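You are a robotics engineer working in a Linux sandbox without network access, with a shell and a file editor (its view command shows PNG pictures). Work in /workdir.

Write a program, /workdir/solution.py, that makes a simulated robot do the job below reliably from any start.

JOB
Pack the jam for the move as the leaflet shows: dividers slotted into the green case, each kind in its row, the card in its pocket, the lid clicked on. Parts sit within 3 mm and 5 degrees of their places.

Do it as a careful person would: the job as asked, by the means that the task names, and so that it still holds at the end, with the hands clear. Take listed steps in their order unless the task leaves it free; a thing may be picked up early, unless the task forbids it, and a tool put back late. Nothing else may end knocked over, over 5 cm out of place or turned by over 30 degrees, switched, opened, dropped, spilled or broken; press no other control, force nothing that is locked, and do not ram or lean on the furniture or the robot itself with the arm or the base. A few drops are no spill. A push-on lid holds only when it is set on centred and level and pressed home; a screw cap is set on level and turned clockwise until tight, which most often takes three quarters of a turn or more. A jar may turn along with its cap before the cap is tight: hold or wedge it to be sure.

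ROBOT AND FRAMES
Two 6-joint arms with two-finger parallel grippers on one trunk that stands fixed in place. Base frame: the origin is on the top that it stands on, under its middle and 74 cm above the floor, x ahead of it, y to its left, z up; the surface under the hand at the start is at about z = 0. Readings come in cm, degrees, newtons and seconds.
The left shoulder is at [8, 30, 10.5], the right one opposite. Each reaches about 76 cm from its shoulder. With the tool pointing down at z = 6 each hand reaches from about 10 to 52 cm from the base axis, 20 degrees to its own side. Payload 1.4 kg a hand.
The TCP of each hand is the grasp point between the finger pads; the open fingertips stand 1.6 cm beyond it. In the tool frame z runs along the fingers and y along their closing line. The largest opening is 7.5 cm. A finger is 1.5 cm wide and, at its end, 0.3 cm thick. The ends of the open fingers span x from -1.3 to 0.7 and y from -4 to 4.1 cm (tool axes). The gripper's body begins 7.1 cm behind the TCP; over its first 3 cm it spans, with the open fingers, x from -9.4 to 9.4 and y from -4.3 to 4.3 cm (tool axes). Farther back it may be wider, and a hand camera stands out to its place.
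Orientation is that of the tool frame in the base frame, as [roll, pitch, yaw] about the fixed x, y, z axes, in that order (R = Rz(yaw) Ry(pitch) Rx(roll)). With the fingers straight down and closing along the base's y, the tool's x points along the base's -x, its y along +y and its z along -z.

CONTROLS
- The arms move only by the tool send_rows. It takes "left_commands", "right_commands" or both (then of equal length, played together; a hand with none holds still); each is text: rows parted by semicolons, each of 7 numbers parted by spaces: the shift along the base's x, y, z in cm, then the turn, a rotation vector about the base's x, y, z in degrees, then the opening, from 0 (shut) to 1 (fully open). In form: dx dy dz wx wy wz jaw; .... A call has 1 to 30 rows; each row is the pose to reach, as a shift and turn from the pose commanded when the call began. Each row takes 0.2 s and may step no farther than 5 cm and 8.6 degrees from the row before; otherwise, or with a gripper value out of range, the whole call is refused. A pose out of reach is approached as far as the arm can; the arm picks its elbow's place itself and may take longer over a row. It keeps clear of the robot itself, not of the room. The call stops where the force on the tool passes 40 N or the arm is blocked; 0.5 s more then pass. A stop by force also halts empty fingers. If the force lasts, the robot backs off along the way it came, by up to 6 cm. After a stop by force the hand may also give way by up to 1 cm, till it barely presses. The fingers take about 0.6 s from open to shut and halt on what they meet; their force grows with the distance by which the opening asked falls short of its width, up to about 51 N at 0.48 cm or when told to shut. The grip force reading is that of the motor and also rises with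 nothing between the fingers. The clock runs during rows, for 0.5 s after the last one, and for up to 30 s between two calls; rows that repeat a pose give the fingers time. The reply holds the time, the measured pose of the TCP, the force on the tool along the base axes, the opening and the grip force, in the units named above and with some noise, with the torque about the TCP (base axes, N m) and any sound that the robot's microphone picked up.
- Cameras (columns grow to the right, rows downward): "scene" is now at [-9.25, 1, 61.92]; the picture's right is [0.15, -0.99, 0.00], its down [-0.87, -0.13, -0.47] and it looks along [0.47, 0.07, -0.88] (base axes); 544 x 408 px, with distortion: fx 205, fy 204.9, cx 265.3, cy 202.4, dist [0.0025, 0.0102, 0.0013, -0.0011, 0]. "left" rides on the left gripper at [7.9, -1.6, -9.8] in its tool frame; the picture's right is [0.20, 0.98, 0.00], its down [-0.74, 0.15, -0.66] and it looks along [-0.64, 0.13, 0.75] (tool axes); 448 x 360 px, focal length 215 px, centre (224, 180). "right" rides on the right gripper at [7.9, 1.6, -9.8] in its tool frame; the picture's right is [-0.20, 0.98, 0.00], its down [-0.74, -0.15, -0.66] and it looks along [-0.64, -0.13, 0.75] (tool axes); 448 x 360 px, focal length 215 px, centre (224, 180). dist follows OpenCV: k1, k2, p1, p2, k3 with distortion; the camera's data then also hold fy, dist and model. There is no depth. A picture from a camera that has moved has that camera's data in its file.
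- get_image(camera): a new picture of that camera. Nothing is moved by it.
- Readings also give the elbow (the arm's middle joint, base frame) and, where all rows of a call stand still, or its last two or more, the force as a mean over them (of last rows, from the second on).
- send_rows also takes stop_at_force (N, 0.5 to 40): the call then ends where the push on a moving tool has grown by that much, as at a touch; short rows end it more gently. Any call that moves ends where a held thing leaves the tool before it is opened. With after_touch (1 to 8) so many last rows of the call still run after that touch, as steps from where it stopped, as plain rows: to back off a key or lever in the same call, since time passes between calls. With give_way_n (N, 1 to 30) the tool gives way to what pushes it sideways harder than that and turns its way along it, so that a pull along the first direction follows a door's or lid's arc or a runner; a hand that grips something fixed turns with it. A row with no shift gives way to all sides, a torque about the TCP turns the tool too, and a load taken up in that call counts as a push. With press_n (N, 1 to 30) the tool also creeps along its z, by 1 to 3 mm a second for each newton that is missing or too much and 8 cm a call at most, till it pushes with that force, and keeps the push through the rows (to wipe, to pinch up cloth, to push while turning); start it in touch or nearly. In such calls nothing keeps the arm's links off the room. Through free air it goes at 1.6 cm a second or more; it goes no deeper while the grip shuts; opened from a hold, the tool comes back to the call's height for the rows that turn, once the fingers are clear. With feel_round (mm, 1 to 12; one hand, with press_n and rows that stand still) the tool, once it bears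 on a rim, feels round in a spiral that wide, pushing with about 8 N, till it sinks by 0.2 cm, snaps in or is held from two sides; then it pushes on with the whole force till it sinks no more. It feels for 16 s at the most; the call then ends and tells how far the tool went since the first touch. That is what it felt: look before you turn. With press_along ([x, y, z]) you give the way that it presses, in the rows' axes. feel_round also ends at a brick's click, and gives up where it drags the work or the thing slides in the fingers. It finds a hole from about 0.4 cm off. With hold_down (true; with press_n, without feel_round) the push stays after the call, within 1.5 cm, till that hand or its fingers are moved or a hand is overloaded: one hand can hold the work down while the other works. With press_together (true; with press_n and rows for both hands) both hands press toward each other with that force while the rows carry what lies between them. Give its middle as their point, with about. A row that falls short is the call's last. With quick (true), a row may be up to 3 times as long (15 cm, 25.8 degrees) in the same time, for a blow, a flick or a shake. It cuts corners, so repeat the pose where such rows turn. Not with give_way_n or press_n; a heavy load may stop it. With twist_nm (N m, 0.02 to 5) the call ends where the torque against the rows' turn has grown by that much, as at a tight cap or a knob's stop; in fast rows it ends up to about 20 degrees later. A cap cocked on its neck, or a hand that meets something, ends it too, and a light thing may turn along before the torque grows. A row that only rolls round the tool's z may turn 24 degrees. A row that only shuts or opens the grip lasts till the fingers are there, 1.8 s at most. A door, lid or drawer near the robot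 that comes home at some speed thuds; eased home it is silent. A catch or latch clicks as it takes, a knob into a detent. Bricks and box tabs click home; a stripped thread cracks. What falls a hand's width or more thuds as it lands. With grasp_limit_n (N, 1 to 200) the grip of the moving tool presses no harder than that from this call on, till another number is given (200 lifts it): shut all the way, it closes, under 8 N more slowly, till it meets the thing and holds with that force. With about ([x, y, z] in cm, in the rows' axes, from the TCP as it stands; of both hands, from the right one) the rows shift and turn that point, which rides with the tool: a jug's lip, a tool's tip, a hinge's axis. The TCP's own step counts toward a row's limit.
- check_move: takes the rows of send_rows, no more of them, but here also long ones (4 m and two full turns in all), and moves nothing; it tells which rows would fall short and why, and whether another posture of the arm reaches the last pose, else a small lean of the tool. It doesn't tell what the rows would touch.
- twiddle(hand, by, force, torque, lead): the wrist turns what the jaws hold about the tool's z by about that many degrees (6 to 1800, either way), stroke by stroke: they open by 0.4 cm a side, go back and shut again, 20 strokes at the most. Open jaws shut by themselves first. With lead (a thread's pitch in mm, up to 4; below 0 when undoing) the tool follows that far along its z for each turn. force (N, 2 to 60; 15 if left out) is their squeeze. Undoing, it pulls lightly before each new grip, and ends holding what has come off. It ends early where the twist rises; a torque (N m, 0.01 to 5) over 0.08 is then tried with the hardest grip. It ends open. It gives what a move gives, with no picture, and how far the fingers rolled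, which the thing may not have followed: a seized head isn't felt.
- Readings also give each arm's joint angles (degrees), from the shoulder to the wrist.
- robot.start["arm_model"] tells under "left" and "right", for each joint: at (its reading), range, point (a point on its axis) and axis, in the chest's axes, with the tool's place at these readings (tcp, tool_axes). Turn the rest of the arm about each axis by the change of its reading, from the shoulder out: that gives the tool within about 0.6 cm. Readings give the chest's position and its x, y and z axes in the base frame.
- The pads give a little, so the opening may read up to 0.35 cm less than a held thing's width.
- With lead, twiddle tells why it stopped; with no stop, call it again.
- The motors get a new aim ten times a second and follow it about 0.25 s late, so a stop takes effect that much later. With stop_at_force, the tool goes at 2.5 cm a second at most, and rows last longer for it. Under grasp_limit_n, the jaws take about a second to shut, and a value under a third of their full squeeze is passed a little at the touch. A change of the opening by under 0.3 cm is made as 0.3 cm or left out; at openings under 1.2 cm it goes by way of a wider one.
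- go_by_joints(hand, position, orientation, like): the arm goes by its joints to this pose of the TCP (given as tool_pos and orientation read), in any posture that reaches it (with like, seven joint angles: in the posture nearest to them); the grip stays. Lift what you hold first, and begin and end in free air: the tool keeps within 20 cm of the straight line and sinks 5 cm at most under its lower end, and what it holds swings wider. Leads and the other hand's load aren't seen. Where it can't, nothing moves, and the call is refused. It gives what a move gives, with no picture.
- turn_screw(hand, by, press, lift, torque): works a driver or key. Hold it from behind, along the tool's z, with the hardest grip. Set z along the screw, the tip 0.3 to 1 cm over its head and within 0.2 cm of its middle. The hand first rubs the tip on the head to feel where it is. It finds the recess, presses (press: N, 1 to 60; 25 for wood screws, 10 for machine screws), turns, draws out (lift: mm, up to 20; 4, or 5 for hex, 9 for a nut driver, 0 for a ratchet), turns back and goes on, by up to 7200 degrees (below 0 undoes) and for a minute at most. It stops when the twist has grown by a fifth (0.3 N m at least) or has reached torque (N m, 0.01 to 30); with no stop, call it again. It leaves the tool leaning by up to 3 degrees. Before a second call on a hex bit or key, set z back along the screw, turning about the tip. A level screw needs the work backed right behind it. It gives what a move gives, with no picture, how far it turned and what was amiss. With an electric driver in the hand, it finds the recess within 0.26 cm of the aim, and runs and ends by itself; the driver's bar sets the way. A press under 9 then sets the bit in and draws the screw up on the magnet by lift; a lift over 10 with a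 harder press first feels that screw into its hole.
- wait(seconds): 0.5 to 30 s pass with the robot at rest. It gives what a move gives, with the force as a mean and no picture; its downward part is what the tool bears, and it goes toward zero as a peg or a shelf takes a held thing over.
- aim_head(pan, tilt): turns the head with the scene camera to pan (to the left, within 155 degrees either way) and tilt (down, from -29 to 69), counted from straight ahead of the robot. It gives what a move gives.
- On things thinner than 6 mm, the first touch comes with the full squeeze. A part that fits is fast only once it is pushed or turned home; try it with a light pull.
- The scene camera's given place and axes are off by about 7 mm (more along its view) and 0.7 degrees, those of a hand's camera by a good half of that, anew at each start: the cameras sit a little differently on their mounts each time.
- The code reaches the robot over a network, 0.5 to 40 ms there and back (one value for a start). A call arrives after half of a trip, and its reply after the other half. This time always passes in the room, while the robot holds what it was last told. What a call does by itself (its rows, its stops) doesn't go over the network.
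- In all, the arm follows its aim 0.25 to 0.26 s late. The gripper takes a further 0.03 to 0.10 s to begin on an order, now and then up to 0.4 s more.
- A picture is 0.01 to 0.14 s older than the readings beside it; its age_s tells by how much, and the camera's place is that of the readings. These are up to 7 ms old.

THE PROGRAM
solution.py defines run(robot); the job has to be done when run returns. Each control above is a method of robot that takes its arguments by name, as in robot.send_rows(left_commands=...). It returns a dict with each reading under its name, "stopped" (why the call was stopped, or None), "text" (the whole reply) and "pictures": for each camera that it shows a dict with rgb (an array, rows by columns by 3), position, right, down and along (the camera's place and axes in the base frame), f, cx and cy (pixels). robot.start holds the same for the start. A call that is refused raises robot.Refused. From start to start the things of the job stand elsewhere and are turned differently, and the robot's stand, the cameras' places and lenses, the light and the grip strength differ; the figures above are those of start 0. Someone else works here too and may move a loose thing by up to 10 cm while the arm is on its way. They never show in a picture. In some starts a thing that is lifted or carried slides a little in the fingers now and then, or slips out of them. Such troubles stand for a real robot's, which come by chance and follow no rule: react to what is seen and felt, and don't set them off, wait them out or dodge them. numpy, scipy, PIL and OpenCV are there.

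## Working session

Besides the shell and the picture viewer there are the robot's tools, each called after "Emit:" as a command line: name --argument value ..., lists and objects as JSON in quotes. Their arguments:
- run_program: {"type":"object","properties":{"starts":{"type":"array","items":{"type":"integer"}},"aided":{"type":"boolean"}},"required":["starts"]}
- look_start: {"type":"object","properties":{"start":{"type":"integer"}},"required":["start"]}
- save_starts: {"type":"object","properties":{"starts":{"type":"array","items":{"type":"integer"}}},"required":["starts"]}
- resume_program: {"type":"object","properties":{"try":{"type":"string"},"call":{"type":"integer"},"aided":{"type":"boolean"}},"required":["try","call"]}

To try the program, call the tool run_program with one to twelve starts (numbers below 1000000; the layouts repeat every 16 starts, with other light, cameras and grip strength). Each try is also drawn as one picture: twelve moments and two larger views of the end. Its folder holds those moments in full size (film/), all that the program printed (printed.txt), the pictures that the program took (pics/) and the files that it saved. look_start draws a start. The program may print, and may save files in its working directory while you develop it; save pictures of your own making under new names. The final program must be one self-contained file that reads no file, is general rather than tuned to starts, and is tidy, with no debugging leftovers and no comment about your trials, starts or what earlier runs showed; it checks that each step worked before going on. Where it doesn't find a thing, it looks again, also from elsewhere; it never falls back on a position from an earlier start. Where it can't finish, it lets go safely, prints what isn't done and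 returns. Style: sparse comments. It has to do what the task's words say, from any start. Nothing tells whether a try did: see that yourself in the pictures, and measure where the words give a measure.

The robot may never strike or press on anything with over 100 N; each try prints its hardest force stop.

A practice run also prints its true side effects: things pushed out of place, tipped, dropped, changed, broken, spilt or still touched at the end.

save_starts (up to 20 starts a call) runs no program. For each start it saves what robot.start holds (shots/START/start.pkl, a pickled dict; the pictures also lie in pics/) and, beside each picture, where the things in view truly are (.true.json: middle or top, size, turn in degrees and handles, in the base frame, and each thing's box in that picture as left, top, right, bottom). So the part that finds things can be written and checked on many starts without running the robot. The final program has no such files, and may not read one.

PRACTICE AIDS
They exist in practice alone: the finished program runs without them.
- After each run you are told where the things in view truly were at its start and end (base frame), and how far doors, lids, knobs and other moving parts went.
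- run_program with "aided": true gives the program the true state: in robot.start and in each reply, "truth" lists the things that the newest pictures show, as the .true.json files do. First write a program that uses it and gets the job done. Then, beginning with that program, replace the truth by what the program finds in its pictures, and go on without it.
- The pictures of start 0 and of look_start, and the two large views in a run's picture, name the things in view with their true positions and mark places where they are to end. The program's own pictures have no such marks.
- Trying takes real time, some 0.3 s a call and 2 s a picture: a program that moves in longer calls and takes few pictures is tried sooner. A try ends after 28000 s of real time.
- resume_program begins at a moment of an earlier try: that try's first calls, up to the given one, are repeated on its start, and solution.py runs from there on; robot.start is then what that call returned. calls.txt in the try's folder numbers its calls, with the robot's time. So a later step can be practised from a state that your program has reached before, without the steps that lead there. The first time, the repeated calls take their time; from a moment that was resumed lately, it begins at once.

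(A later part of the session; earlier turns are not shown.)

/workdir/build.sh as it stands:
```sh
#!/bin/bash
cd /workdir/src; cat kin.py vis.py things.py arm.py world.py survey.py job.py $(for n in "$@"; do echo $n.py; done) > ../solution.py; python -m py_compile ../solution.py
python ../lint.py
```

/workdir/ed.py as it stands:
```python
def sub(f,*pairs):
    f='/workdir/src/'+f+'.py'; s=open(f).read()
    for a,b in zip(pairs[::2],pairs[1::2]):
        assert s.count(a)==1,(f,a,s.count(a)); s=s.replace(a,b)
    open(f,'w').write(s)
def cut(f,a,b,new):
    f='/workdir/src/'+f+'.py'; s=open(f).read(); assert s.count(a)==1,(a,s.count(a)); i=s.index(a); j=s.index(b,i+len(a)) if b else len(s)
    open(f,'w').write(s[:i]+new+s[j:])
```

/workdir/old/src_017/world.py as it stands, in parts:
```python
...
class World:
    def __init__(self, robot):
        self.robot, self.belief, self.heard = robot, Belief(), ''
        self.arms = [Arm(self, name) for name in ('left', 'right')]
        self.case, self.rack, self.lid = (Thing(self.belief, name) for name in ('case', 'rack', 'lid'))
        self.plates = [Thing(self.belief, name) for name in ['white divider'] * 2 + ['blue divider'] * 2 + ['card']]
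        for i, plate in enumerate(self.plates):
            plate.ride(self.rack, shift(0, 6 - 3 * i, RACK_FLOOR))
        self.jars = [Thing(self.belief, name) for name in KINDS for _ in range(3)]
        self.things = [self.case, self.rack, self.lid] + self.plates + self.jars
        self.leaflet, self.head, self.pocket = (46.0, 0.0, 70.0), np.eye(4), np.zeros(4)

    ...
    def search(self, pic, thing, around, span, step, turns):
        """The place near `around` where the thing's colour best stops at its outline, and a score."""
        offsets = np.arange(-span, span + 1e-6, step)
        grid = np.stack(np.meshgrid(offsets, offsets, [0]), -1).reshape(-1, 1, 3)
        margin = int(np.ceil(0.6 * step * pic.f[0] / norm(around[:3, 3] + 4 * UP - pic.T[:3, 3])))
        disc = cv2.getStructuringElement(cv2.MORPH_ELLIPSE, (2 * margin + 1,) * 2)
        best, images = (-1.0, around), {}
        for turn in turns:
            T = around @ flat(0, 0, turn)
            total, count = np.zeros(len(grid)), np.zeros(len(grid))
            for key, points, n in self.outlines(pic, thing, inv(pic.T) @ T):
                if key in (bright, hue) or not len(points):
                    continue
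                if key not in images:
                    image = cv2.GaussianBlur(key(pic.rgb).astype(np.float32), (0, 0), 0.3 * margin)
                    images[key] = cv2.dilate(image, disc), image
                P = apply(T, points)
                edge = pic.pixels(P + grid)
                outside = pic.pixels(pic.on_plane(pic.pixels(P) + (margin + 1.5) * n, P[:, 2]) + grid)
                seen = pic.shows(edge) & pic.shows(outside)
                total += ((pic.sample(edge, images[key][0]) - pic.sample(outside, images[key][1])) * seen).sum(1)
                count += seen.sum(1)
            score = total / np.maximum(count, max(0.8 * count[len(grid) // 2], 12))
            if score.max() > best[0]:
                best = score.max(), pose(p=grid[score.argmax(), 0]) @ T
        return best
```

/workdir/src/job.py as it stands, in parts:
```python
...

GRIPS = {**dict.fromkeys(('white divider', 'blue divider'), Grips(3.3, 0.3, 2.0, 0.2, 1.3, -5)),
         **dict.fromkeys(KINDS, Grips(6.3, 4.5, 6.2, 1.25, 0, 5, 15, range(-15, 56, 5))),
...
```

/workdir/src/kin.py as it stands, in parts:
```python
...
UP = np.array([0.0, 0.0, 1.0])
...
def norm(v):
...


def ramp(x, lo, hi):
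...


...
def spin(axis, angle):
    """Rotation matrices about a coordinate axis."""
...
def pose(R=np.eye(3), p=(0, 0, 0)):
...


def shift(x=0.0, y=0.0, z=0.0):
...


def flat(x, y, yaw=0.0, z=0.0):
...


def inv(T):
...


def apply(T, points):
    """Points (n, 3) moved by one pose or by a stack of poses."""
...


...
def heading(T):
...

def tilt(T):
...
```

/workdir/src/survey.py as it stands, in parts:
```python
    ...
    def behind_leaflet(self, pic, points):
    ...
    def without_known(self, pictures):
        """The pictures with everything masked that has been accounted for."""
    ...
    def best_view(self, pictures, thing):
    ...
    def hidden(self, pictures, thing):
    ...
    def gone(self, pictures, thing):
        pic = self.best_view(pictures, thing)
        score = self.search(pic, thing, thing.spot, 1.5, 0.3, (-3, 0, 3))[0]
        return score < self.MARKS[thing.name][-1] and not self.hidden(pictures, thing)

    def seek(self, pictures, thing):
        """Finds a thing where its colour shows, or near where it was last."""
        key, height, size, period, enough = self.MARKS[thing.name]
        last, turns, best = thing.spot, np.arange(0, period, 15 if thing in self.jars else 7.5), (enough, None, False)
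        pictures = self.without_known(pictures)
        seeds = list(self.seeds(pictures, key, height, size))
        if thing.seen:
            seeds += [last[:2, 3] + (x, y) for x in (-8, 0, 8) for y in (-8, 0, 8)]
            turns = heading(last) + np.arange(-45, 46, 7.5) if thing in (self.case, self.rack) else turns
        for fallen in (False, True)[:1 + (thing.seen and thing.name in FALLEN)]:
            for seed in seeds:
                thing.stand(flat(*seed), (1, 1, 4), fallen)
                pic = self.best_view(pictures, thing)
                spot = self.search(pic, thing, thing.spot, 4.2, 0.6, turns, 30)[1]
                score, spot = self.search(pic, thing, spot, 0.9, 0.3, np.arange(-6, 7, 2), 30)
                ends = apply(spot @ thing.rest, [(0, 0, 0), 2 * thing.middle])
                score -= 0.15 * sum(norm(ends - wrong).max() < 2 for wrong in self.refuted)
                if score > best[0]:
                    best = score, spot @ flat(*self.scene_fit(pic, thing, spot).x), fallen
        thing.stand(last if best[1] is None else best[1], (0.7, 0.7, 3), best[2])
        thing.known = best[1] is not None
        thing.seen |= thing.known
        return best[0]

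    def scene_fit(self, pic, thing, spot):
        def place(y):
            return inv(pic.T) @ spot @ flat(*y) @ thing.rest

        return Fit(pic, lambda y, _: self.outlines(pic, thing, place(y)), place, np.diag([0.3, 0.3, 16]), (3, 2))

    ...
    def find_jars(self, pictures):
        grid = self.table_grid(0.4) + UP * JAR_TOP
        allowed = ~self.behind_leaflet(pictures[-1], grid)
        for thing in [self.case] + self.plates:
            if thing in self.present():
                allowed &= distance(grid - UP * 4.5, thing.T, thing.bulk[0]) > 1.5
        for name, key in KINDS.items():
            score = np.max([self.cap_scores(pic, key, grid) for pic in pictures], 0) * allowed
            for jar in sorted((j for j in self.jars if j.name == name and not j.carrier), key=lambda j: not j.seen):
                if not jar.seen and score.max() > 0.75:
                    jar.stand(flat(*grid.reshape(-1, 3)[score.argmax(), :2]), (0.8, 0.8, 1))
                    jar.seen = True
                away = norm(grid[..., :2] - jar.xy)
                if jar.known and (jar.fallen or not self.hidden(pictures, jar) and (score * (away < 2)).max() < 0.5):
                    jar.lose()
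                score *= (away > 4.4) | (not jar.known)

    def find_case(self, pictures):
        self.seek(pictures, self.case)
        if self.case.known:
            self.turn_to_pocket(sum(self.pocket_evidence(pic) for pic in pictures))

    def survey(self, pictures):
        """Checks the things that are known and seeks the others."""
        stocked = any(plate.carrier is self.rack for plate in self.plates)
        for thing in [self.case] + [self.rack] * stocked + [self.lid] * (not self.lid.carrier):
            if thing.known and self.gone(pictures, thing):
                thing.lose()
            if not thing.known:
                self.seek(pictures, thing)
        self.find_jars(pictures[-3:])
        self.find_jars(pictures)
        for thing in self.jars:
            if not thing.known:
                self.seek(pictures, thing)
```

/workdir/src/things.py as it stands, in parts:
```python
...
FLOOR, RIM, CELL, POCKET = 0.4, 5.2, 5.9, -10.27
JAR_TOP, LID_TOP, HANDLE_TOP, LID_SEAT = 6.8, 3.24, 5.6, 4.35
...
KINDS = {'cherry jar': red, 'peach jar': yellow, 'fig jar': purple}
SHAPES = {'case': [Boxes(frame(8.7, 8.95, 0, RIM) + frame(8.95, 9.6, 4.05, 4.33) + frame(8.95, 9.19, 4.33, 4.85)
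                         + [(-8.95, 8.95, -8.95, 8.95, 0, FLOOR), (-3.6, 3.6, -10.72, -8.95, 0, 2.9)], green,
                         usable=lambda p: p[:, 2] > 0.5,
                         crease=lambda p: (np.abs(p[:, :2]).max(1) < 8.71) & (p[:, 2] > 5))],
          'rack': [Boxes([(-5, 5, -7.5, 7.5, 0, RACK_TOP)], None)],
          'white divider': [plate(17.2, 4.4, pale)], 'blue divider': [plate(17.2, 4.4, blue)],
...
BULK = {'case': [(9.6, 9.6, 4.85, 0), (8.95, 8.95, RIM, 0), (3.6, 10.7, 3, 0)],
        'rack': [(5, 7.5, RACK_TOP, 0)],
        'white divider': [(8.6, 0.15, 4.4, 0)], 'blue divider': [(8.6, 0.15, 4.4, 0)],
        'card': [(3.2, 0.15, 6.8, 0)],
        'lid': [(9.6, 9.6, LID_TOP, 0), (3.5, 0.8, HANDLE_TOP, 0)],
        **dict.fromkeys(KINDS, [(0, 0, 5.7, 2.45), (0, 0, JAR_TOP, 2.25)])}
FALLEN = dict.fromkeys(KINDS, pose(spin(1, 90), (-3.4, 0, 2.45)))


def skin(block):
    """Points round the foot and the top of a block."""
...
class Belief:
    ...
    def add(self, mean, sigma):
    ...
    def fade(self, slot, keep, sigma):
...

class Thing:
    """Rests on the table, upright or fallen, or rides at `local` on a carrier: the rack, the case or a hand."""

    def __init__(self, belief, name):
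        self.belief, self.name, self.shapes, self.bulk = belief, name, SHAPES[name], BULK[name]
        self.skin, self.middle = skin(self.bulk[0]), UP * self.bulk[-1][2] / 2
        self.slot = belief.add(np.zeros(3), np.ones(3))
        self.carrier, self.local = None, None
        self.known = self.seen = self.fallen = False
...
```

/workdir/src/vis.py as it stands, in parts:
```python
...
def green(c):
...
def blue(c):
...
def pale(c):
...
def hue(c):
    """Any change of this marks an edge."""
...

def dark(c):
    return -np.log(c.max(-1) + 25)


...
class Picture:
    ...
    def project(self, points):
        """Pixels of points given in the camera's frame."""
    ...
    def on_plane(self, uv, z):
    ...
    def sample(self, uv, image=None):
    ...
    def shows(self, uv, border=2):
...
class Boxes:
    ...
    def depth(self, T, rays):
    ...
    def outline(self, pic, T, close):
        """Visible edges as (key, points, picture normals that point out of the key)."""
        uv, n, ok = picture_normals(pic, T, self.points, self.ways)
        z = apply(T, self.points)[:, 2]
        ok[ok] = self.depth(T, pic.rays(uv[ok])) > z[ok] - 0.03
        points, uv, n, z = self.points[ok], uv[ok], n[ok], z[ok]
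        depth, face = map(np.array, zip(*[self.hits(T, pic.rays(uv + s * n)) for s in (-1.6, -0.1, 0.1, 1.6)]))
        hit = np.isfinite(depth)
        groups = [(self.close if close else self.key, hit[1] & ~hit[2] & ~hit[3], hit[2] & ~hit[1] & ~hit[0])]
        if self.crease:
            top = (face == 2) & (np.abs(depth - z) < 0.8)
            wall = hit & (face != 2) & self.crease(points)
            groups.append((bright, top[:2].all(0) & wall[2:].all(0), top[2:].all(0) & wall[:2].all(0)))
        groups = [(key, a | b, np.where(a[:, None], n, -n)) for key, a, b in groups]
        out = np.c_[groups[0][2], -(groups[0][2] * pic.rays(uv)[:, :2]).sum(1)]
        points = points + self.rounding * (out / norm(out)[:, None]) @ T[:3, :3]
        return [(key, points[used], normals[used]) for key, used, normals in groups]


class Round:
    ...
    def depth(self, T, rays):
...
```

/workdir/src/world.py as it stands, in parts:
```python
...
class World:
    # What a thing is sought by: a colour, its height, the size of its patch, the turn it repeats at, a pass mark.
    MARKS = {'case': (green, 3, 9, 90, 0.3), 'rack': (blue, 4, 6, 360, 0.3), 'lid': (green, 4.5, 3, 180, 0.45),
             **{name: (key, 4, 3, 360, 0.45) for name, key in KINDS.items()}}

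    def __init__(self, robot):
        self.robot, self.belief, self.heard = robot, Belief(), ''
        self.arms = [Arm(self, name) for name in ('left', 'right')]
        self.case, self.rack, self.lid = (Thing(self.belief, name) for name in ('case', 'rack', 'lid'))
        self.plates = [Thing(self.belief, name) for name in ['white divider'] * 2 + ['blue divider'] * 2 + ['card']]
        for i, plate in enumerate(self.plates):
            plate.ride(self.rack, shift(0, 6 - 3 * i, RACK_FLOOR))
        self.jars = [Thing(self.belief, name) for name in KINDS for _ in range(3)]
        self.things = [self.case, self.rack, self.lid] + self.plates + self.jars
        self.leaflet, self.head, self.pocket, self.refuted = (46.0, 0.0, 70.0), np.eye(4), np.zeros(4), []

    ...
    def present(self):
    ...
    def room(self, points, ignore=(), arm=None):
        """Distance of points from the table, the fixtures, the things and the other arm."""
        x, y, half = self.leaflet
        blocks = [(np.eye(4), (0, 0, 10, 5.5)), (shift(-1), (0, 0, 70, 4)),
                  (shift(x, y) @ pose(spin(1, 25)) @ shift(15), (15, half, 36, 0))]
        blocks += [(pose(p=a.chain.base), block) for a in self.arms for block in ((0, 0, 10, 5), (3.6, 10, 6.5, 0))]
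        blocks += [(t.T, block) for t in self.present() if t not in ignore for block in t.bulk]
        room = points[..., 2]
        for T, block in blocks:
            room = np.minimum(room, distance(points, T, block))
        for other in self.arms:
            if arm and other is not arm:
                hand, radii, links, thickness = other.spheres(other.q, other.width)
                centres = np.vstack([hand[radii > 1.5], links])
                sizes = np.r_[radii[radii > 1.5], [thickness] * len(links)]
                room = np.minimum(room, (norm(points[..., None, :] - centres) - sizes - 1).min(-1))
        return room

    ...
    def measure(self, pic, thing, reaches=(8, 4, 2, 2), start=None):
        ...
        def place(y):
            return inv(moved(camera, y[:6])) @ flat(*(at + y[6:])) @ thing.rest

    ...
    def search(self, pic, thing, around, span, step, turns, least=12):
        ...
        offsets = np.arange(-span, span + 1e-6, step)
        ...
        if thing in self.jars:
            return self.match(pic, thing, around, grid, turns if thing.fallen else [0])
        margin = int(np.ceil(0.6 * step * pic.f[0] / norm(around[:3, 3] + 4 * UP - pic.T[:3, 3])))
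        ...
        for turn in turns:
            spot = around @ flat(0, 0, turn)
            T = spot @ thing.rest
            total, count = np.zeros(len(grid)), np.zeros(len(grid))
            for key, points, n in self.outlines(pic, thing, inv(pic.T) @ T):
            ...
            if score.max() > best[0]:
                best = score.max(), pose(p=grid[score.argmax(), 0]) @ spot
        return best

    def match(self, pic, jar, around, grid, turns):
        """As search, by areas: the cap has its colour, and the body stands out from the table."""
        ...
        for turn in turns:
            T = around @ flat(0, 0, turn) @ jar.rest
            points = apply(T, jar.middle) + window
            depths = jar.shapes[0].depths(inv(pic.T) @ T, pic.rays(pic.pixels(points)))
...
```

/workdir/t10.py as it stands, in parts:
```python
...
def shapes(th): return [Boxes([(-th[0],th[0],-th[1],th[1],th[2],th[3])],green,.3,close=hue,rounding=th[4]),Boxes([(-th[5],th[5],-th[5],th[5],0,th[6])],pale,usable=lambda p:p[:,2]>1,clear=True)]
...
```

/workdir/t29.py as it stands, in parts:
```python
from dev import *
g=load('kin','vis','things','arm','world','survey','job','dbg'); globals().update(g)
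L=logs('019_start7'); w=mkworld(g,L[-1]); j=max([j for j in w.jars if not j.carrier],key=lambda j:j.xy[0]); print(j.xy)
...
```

View /workdir/v/a.png

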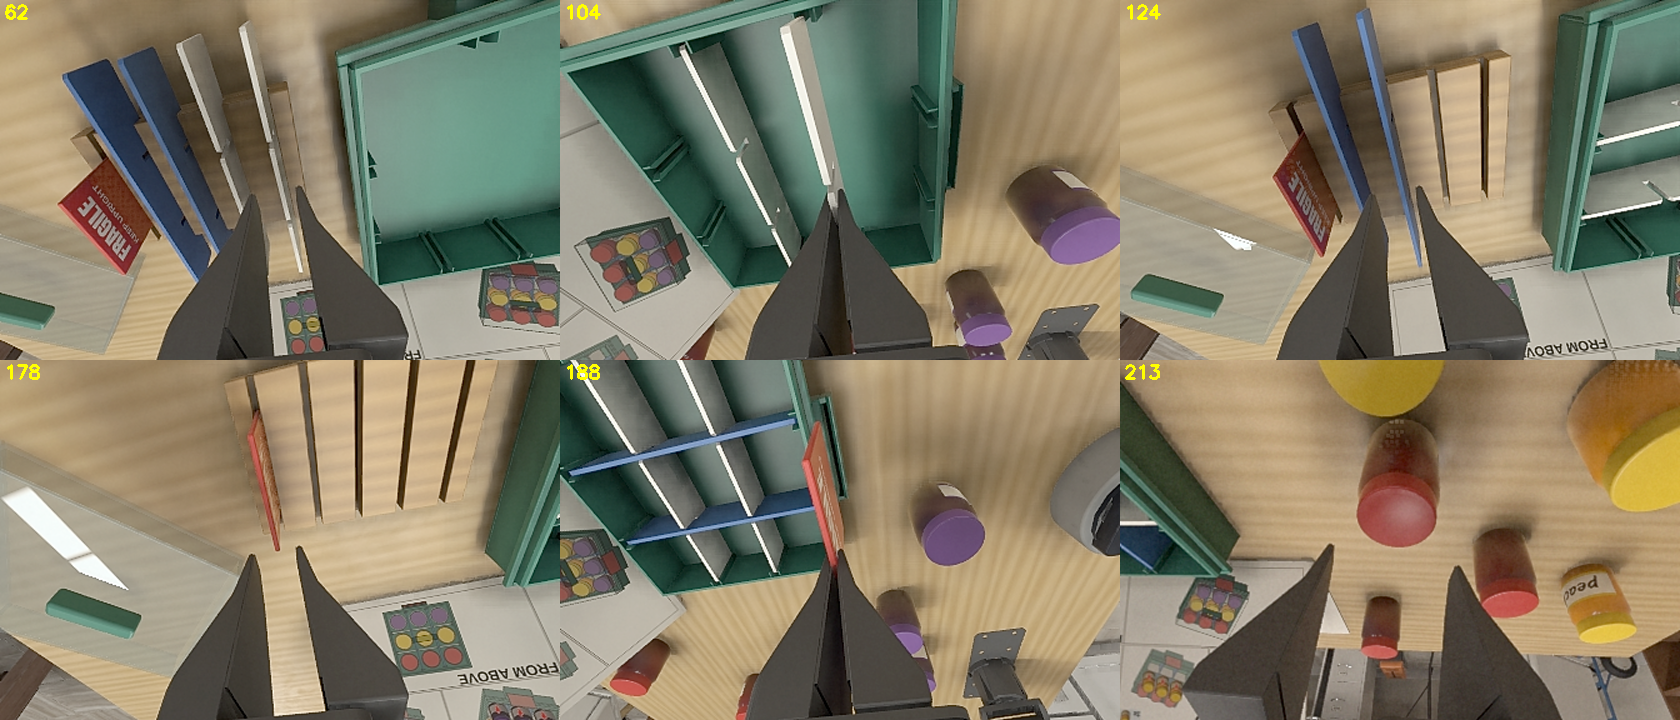

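```bash
cd /workdir; cp -r src old/src_020b; cat > e2.py <<'E'
from ed import *
sub('vis',
"""        if self.crease:
""","""        if self.crease and tilt(pic.T @ T) < 40:
""",
"""def dark(c):""","""def ink(c):
    return np.log(c.min(-1) + 25)


def dark(c):""")
sub('things',
"""FALLEN = dict.fromkeys(KINDS, pose(spin(1, 90), (-3.4, 0, 2.45)))
""","""WEIGHTS = {'lid': 1.8, 'card': 0.1, 'white divider': 0.2, 'blue divider': 0.2, **dict.fromkeys(KINDS, 1.25)}
""")
cut('things','class Thing:',None,'''class Table:
    name, T = 'table', np.eye(4)


class Thing:
    """Stands on the table, or rides at `local` on a carrier: the rack, the case, a hand, or the Table if askew."""

    def __init__(self, belief, name):
        self.belief, self.name, self.shapes, self.bulk = belief, name, SHAPES[name], BULK[name]
        self.skin, self.middle = skin(self.bulk[0]), UP * self.bulk[-1][2] / 2
        self.slot = belief.add(np.zeros(3), np.ones(3))
        self.carrier, self.local = None, None
        self.known = self.seen = self.ready = False

    @property
    def T(self):
        return self.carrier.T @ self.local if self.carrier else flat(*self.belief.x[self.slot])

    @property
    def xy(self):
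        return apply(self.T, self.middle)[:2]

    @property
    def bottom(self):
        return apply(self.T, self.skin)[:, 2].min()

    def stand(self, spot, sigma):
        self.belief.fade(self.slot, 0.0, sigma)
        self.belief.x[self.slot] = spot[0, 3], spot[1, 3], heading(spot)
        self.carrier, self.known = None, True

    def ride(self, carrier, local):
        self.carrier, self.local, self.known = carrier, local, True

    def lose(self):
        self.stand(flat(*self.xy, heading(self.T)), (3, 3, 20))
        self.known, self.seen = False, True
''')
sub('world',
"""    MARKS = {'case': (green, 3, 9, 90, 0.3), 'rack': (blue, 4, 6, 360, 0.3), 'lid': (green, 4.5, 3, 180, 0.45),
""","""    MARKS = {'case': (green, 3, 9, 90, 0.3), 'rack': (blue, 4, 6, 360, 0.3), 'lid': (green, 4.5, 3, 180, 0.45),
""",
"""        room = points[..., 2]
""","""        if self.case.known:
            walls = self.case.T @ flat(0, 0, np.arange(0, 360, 90)) @ shift(y=9.1)
            blocks += [(T, (9.5, 0.45, RIM, 0)) for T in walls] + [(self.case.T, (9, 9, FLOOR, 0))]
        room = points[..., 2]
""",
" @ flat(*(at + y[6:])) @ thing.rest"," @ flat(*(at + y[6:]))",
"grid, turns if thing.fallen else [0])","grid)",
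"""            spot = around @ flat(0, 0, turn)
            T = spot @ thing.rest
""","""            T = around @ flat(0, 0, turn)
""",
"pose(p=grid[score.argmax(), 0]) @ spot","pose(p=grid[score.argmax(), 0]) @ T")
cut('world','    def match(',None,'''    def match(self, pic, jar, around, grid):
        """As search, by areas: the cap has its colour, and the body stands out from the table."""
        window = np.stack(np.meshgrid(*[np.linspace(-5.2, 5.2, 27)] * 2, [0]), -1).reshape(-1, 3)
        middle = apply(around, jar.middle)
        window = window @ Rotation.align_vectors([middle - pic.T[:3, 3]], [UP])[0].as_matrix().T
        uv = pic.pixels(middle + 2 * window)
        if pic.shows(uv).sum() < 30:
            return 0.0, around
        table = np.median(hue(pic.sample(uv[pic.shows(uv), None])), 0)
        image = np.dstack([jar.shapes[0].key(pic.rgb), ramp(norm(hue(pic.rgb) - table), 0.2, 0.45)]).astype(np.float32)
        depths = jar.shapes[0].depths(inv(pic.T) @ around, pic.rays(pic.pixels(middle + window)))
        cap, whole = depths[:, 1] < depths[:, 0], np.isfinite(depths.min(1))
        about = cv2.dilate(whole.reshape(27, 27).astype(np.uint8), np.ones((5, 5))).ravel() > whole
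        parts = np.stack([cap, whole & ~cap, about], 1) * 1.0
        uv = pic.pixels(middle + window + grid)
        seen = pic.shows(uv)
        count = np.maximum(seen @ parts, 0.6 * parts.sum(0) + 1)
        colour, odd = (np.moveaxis(pic.sample(uv, image), -1, 0) * seen) @ parts / count
        score = np.minimum(colour[:, 0], 0.5 * (colour @ [1, -0.3, -1] + odd @ [0, 1, -0.7]))
        return score.max(), pose(p=grid[score.argmax(), 0]) @ around
''')
cut('survey','    def seek(','    def scene_fit','''    def seek(self, pictures, thing):
        """Finds an upright thing where its colour shows, or near where it was last."""
        key, height, size, period, enough = self.MARKS[thing.name]
        last, turns, best = thing.T, np.arange(0, period, 7.5), (enough, None)
        pictures = self.without_known(pictures)
        seeds = list(self.seeds(pictures, key, height, size))
        if thing.seen:
            seeds += [last[:2, 3] + (x, y) for x in (-8, 0, 8) for y in (-8, 0, 8)]
            turns = heading(last) + np.arange(-45, 46, 7.5)
        for seed in seeds:
            thing.stand(flat(*seed), (1, 1, 4))
            pic = self.best_view(pictures, thing)
            spot = self.search(pic, thing, thing.T, 4.2, 0.6, turns, 30)[1]
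            score, spot = self.search(pic, thing, spot, 0.9, 0.3, np.arange(-6, 7, 2), 30)
            if score > best[0]:
                best = score, spot @ flat(*self.scene_fit(pic, thing, spot).x)
        thing.stand(last if best[1] is None else best[1], (0.7, 0.7, 3))
        thing.known = best[1] is not None
        thing.seen |= thing.known

''')
sub('survey',"thing, thing.spot, 1.5","thing, thing.T, 1.5"," @ flat(*y) @ thing.rest"," @ flat(*y)",
"(jar.fallen or not self.hidden(pictures, jar) and (score * (away < 2)).max() < 0.5):","not self.hidden(pictures, jar) and (score * (away < 2)).max() < 0.5:",
"""            if not thing.known:
                self.seek(pictures, thing)
        self.find_jars""","""            if not (thing.known or thing is self.lid and thing.seen):
                self.seek(pictures, thing)
        self.find_jars""",
"""            if not thing.known:
                self.seek(pictures, thing)
""","""            if not thing.seen:
                self.seek(pictures, thing)
""",
'"""Checks the things that are known and seeks the others."""','"""Checks the things that are known and seeks those that must be upright."""')
sub('world',"self.pocket, self.refuted = (46.0, 0.0, 70.0), np.eye(4), np.zeros(4), []","self.pocket = (46.0, 0.0, 70.0), np.eye(4), np.zeros(4)")
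E
python e2.py
cat > src/strays.py <<'E'


# ---------------------------------------------------------------- things that lie in any pose

def circles(*rings):
    return np.vstack([spin(2, np.arange(0, 360, 45))[:, :, 0] * radius + UP * z for radius, z in rings])


def rectangle(a, b, z=0.0):
    along, side = np.linspace(-0.85, 0.85, 6), np.ones(6)
    return np.c_[np.r_[along, along, side, -side] * a, np.r_[side, -side, along, along] * b, np.full(24, z)]


def plate_probes(name):
    a, _, height, _ = BULK[name][0]
    inside, outside = (apply(pose(spin(0, 90), UP * height / 2), rectangle(a + more, height / 2 + more))
                       for more in (-0.45, 0.55))
    return [(SHAPES[name][0].key, inside, outside)]


def patch(xs, zs):
    return np.array([(x, 0, z) for x in xs for z in zs])


class Stray:
    """Finds the whole pose of a lost thing in pictures from several sides."""
    STEP, SPAN, HEIGHT = 0.3, 18, 15

    # Colours, with points that have them and points just outside; None is any colour foreign to table and case.
    PROBES = {**{name: plate_probes(name) for name in ('white divider', 'blue divider', 'card')},
              'lid': [(green, np.vstack([rectangle(3.0, 0.4, z) for z in (3.8, 5.2)]),
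                       np.vstack([rectangle(4.3, 1.7, z) for z in (3.8, 5.2)])),
                      (pale, rectangle(9, 9, LID_TOP), rectangle(10.6, 10.6, LID_TOP / 2))],
              **{name: [(key, circles((1.5, 6.6), (2.0, 6.1)), circles((3.1, 6.4), (1.5, 7.8))),
                        (None, circles((1.8, 0.7), (1.8, 2.5), (1.8, 4.5)),
                         circles((3.4, 1), (3.4, 3), (3.4, 5), (1.5, -1)))] for name, key in KINDS.items()}}

    # What tells top from bottom: slots, print, cap. A colour, its points, and the turns that look alike.
    TELLTALES = {'white divider': (lambda c: -pale(c), patch((-2.95, 2.95), np.linspace(2.6, 4.1, 6)), 180),
                 'blue divider': (lambda c: -blue(c), patch((-2.95, 2.95), np.linspace(0.3, 1.8, 6)), 180),
                 'card': (ink, patch(np.linspace(-2.2, 2.2, 15), np.linspace(5.2, 5.9, 4)), 90),
                 **dict.fromkeys(KINDS, (bright, circles((1.2, 6.5), (1.8, 6.2)), 180))}

    def __init__(self, world, thing, spot, pictures):
        self.world, self.thing, self.probes = world, thing, self.PROBES[thing.name]
        axes = [np.arange(c - self.SPAN, c + self.SPAN, self.STEP) for c in spot]
        self.grid = np.stack(np.meshgrid(*axes, np.arange(-0.45, self.HEIGHT, self.STEP), indexing='ij'), -1)
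        self.votes = sum(self.vote(pic, spot) for pic in pictures)
        self.solid = world.room(self.grid[::2, ::2, ::2], [world.case]) < -0.1
        self.least = 0.4 * len(pictures)

    def vote(self, pic, spot):
        """Each probe's colour at the grid's points, and whether the picture tells anything there."""
        world, uv = self.world, np.stack(np.meshgrid(*[np.arange(0, n, 2) for n in pic.size]), -1)
        rays, foot = pic.rays(uv).reshape(-1, 3), pic.on_plane(uv, 0.0)
        depths = [(shape.key, shape.depth(inv(pic.T) @ t.T, rays).reshape(uv.shape[:2]))
                  for t in world.present() if norm(t.xy - spot) < 40 for shape in t.shapes if not shape.clear]
        clutter = world.behind_leaflet(pic, foot - [1.5, 0, 0]) | (norm(foot[..., :2] - spot) > 30)
        front = np.min([np.where(clutter, 0, 1e3)] + [depth for _, depth in depths], 0)
        table = np.median(hue(pic.sample(uv))[(front == 1e3) & pic.shows(uv)], 0) if (front == 1e3).any() else 0
        points, votes = apply(inv(pic.T), self.grid), []
        pixels = pic.project(points)
        for key, _, _ in self.probes:
            if key:
                image, alike = key(pic.rgb), [key]
            else:
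                image = ramp(norm(hue(pic.rgb) - table), 0.2, 0.45) * (1 - green(pic.rgb)) * (1 - blue(pic.rgb))
                alike = [pale, *KINDS.values()]
            free = np.min([front] + [np.where(depth < 1e3, 0, 1e3) for k, depth in depths if k in alike], 0)
            free = cv2.erode(free.astype(np.float32), np.ones((3, 3)))
            seen = pic.shows(pixels) & (points[..., 2] < pic.sample(pixels / 2, free) + 1.0) & (points[..., 2] > 3)
            votes.append(np.stack([pic.sample(pixels, image.astype(np.float32)) * seen, seen], -1))
        return np.array(votes, np.float32)

    def cells(self, T, points):
        index = np.rint((apply(T, points) - self.grid[0, 0, 0]) / self.STEP).astype(int)
        return np.moveaxis(np.clip(index, 0, np.array(self.grid.shape[:3]) - 1), -1, 0)

    def score(self, T):
        score = -0.01 * apply(T, [self.thing.middle])[:, 0, 2]
        for votes, (_, inside, outside) in zip(self.votes, self.probes):
            for points, sign in ((inside, 1), (outside, -1)):
                colour, seen = votes[tuple(self.cells(T, points))].mean(1).T
                unseen = np.maximum(self.least - seen, 0)
                score += sign * (colour + 0.3 * unseen) / (seen + unseen) / len(self.probes)
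            score -= self.solid[tuple(self.cells(T, inside) // 2)].mean(1)
        return score

    def search(self):
        """Climbs from many guesses to the best pose; returns its score too."""
        random, (colour, seen) = np.random.default_rng(0), self.votes[0].reshape(-1, 2).T
        weights = (colour / np.maximum(seen, self.least)).astype(float) ** 4 + 1e-9
        marks, count = self.probes[0][1], 30000
        R = Rotation.from_quat(random.normal(size=(count, 4))).as_matrix()
        level = spin(2, random.uniform(0, 360, count)) @ spin(0, 90 * random.integers(2, size=count))
        R = np.where((tilt(R) < (45 if self.thing is self.world.lid else 180))[:, None, None], R, level)
        R[::3] = level[::3]
        T = (pose(R, self.grid.reshape(-1, 3)[random.choice(len(weights), count, p=weights / weights.sum())])
             @ pose(p=-marks[random.integers(len(marks), size=count)]))
        T, middle = T[:, None], pose(p=self.thing.middle)
        for keep, spread in zip(np.geomspace(400, 4, 40).astype(int), np.geomspace(1.2, 0.08, 40)):
            scores = self.score(T.reshape(-1, 4, 4)).reshape(T.shape[:2])
            best = np.argsort(-scores.max(1))[:keep]
            T = T[best, scores[best].argmax(1)]
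            steps = random.normal(size=(max(16, 1500 // keep), 6)) * spread
            steps *= random.random(steps.shape) < 0.5
            steps[0] = 0
            turns = Rotation.from_rotvec(steps[:, 3:] / np.maximum(marks[:, 0].max(), 4)).as_matrix()
            T = T[:, None] @ middle @ pose(turns, steps[:, :3]) @ inv(middle)
        return scores.max(), T[0, 0]

    def right_way_up(self, views):
        """The turn of the thing about its middle that agrees with views (picture, pose)."""
        if self.thing.name not in self.TELLTALES:
            return np.eye(4)
        key, points, step = self.TELLTALES[self.thing.name]
        turns = pose(spin(1, np.arange(0, 360, step)), self.thing.middle) @ pose(p=-self.thing.middle)
        points = (points + patch(np.linspace(-0.45, 0.45, 7), [0])[:, None]).reshape(-1, 3)
        evidence = np.zeros(len(turns))
        for pic, T in views:
            uv = pic.pixels(apply(T @ turns, points)).reshape(len(turns), 7, -1, 2)
            seen = pic.shows(uv).all((0, 1))
            evidence += (key(pic.sample(uv)) * seen).sum(2).max(1)
        return turns[evidence.argmax()]
E
sed -i 's/survey.py job.py/survey.py strays.py job.py/' build.sh; sed -i "s/'survey','job'/'survey','strays','job'/" *.py; cat lint.py | head -30; grep -n "def behind_leaflet" -A4 src/survey.py
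```

```text
import ast, builtins, symtable, sys, re
s=open('/workdir/solution.py').read(); top=symtable.symtable(s,'s','exec')
defined={x.get_name() for x in top.get_symbols() if x.is_assigned() or x.is_imported() or x.is_namespace()}|set(dir(builtins))
def walk(t):
    for x in t.get_symbols():
        if x.is_global() and x.is_referenced() and x.get_name() not in defined: print('UNDEFINED',x.get_name(),'in',t.get_name())
    for c in t.get_children(): walk(c)
walk(top)
tree=ast.parse(s)
have={n.name for n in ast.walk(tree) if isinstance(n,ast.FunctionDef)}|{n.attr for n in ast.walk(tree) if isinstance(n,ast.Attribute) and isinstance(n.ctx,ast.Store)}|{n.id for n in ast.walk(tree) if isinstance(n,ast.Name) and isinstance(n.ctx,ast.Store)}
for n in ast.walk(tree):
    if isinstance(n,ast.Attribute) and isinstance(n.value,ast.Name) and n.value.id in('self','arm','thing','site','grips','w','pic','fit','jar','other') and n.attr not in have: print('ATTR?',n.value.id,n.attr,n.lineno)
for i,l in enumerate(s.split('\n')):
    if 'import sys, pickle' in l: break
    if len(l)>120: print('LONG',i+1,l[:60])
49:    def behind_leaflet(self, pic, points):
50-        x, y, half = self.leaflet
51-        foot = pic.on_plane(pic.pixels(points), 0.0)
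52-        return (points[..., 0] > x - 2) & (np.abs(points[..., 1] - y) < half - 3 + 0.15 * (foot[..., 0] - x))
53-
```

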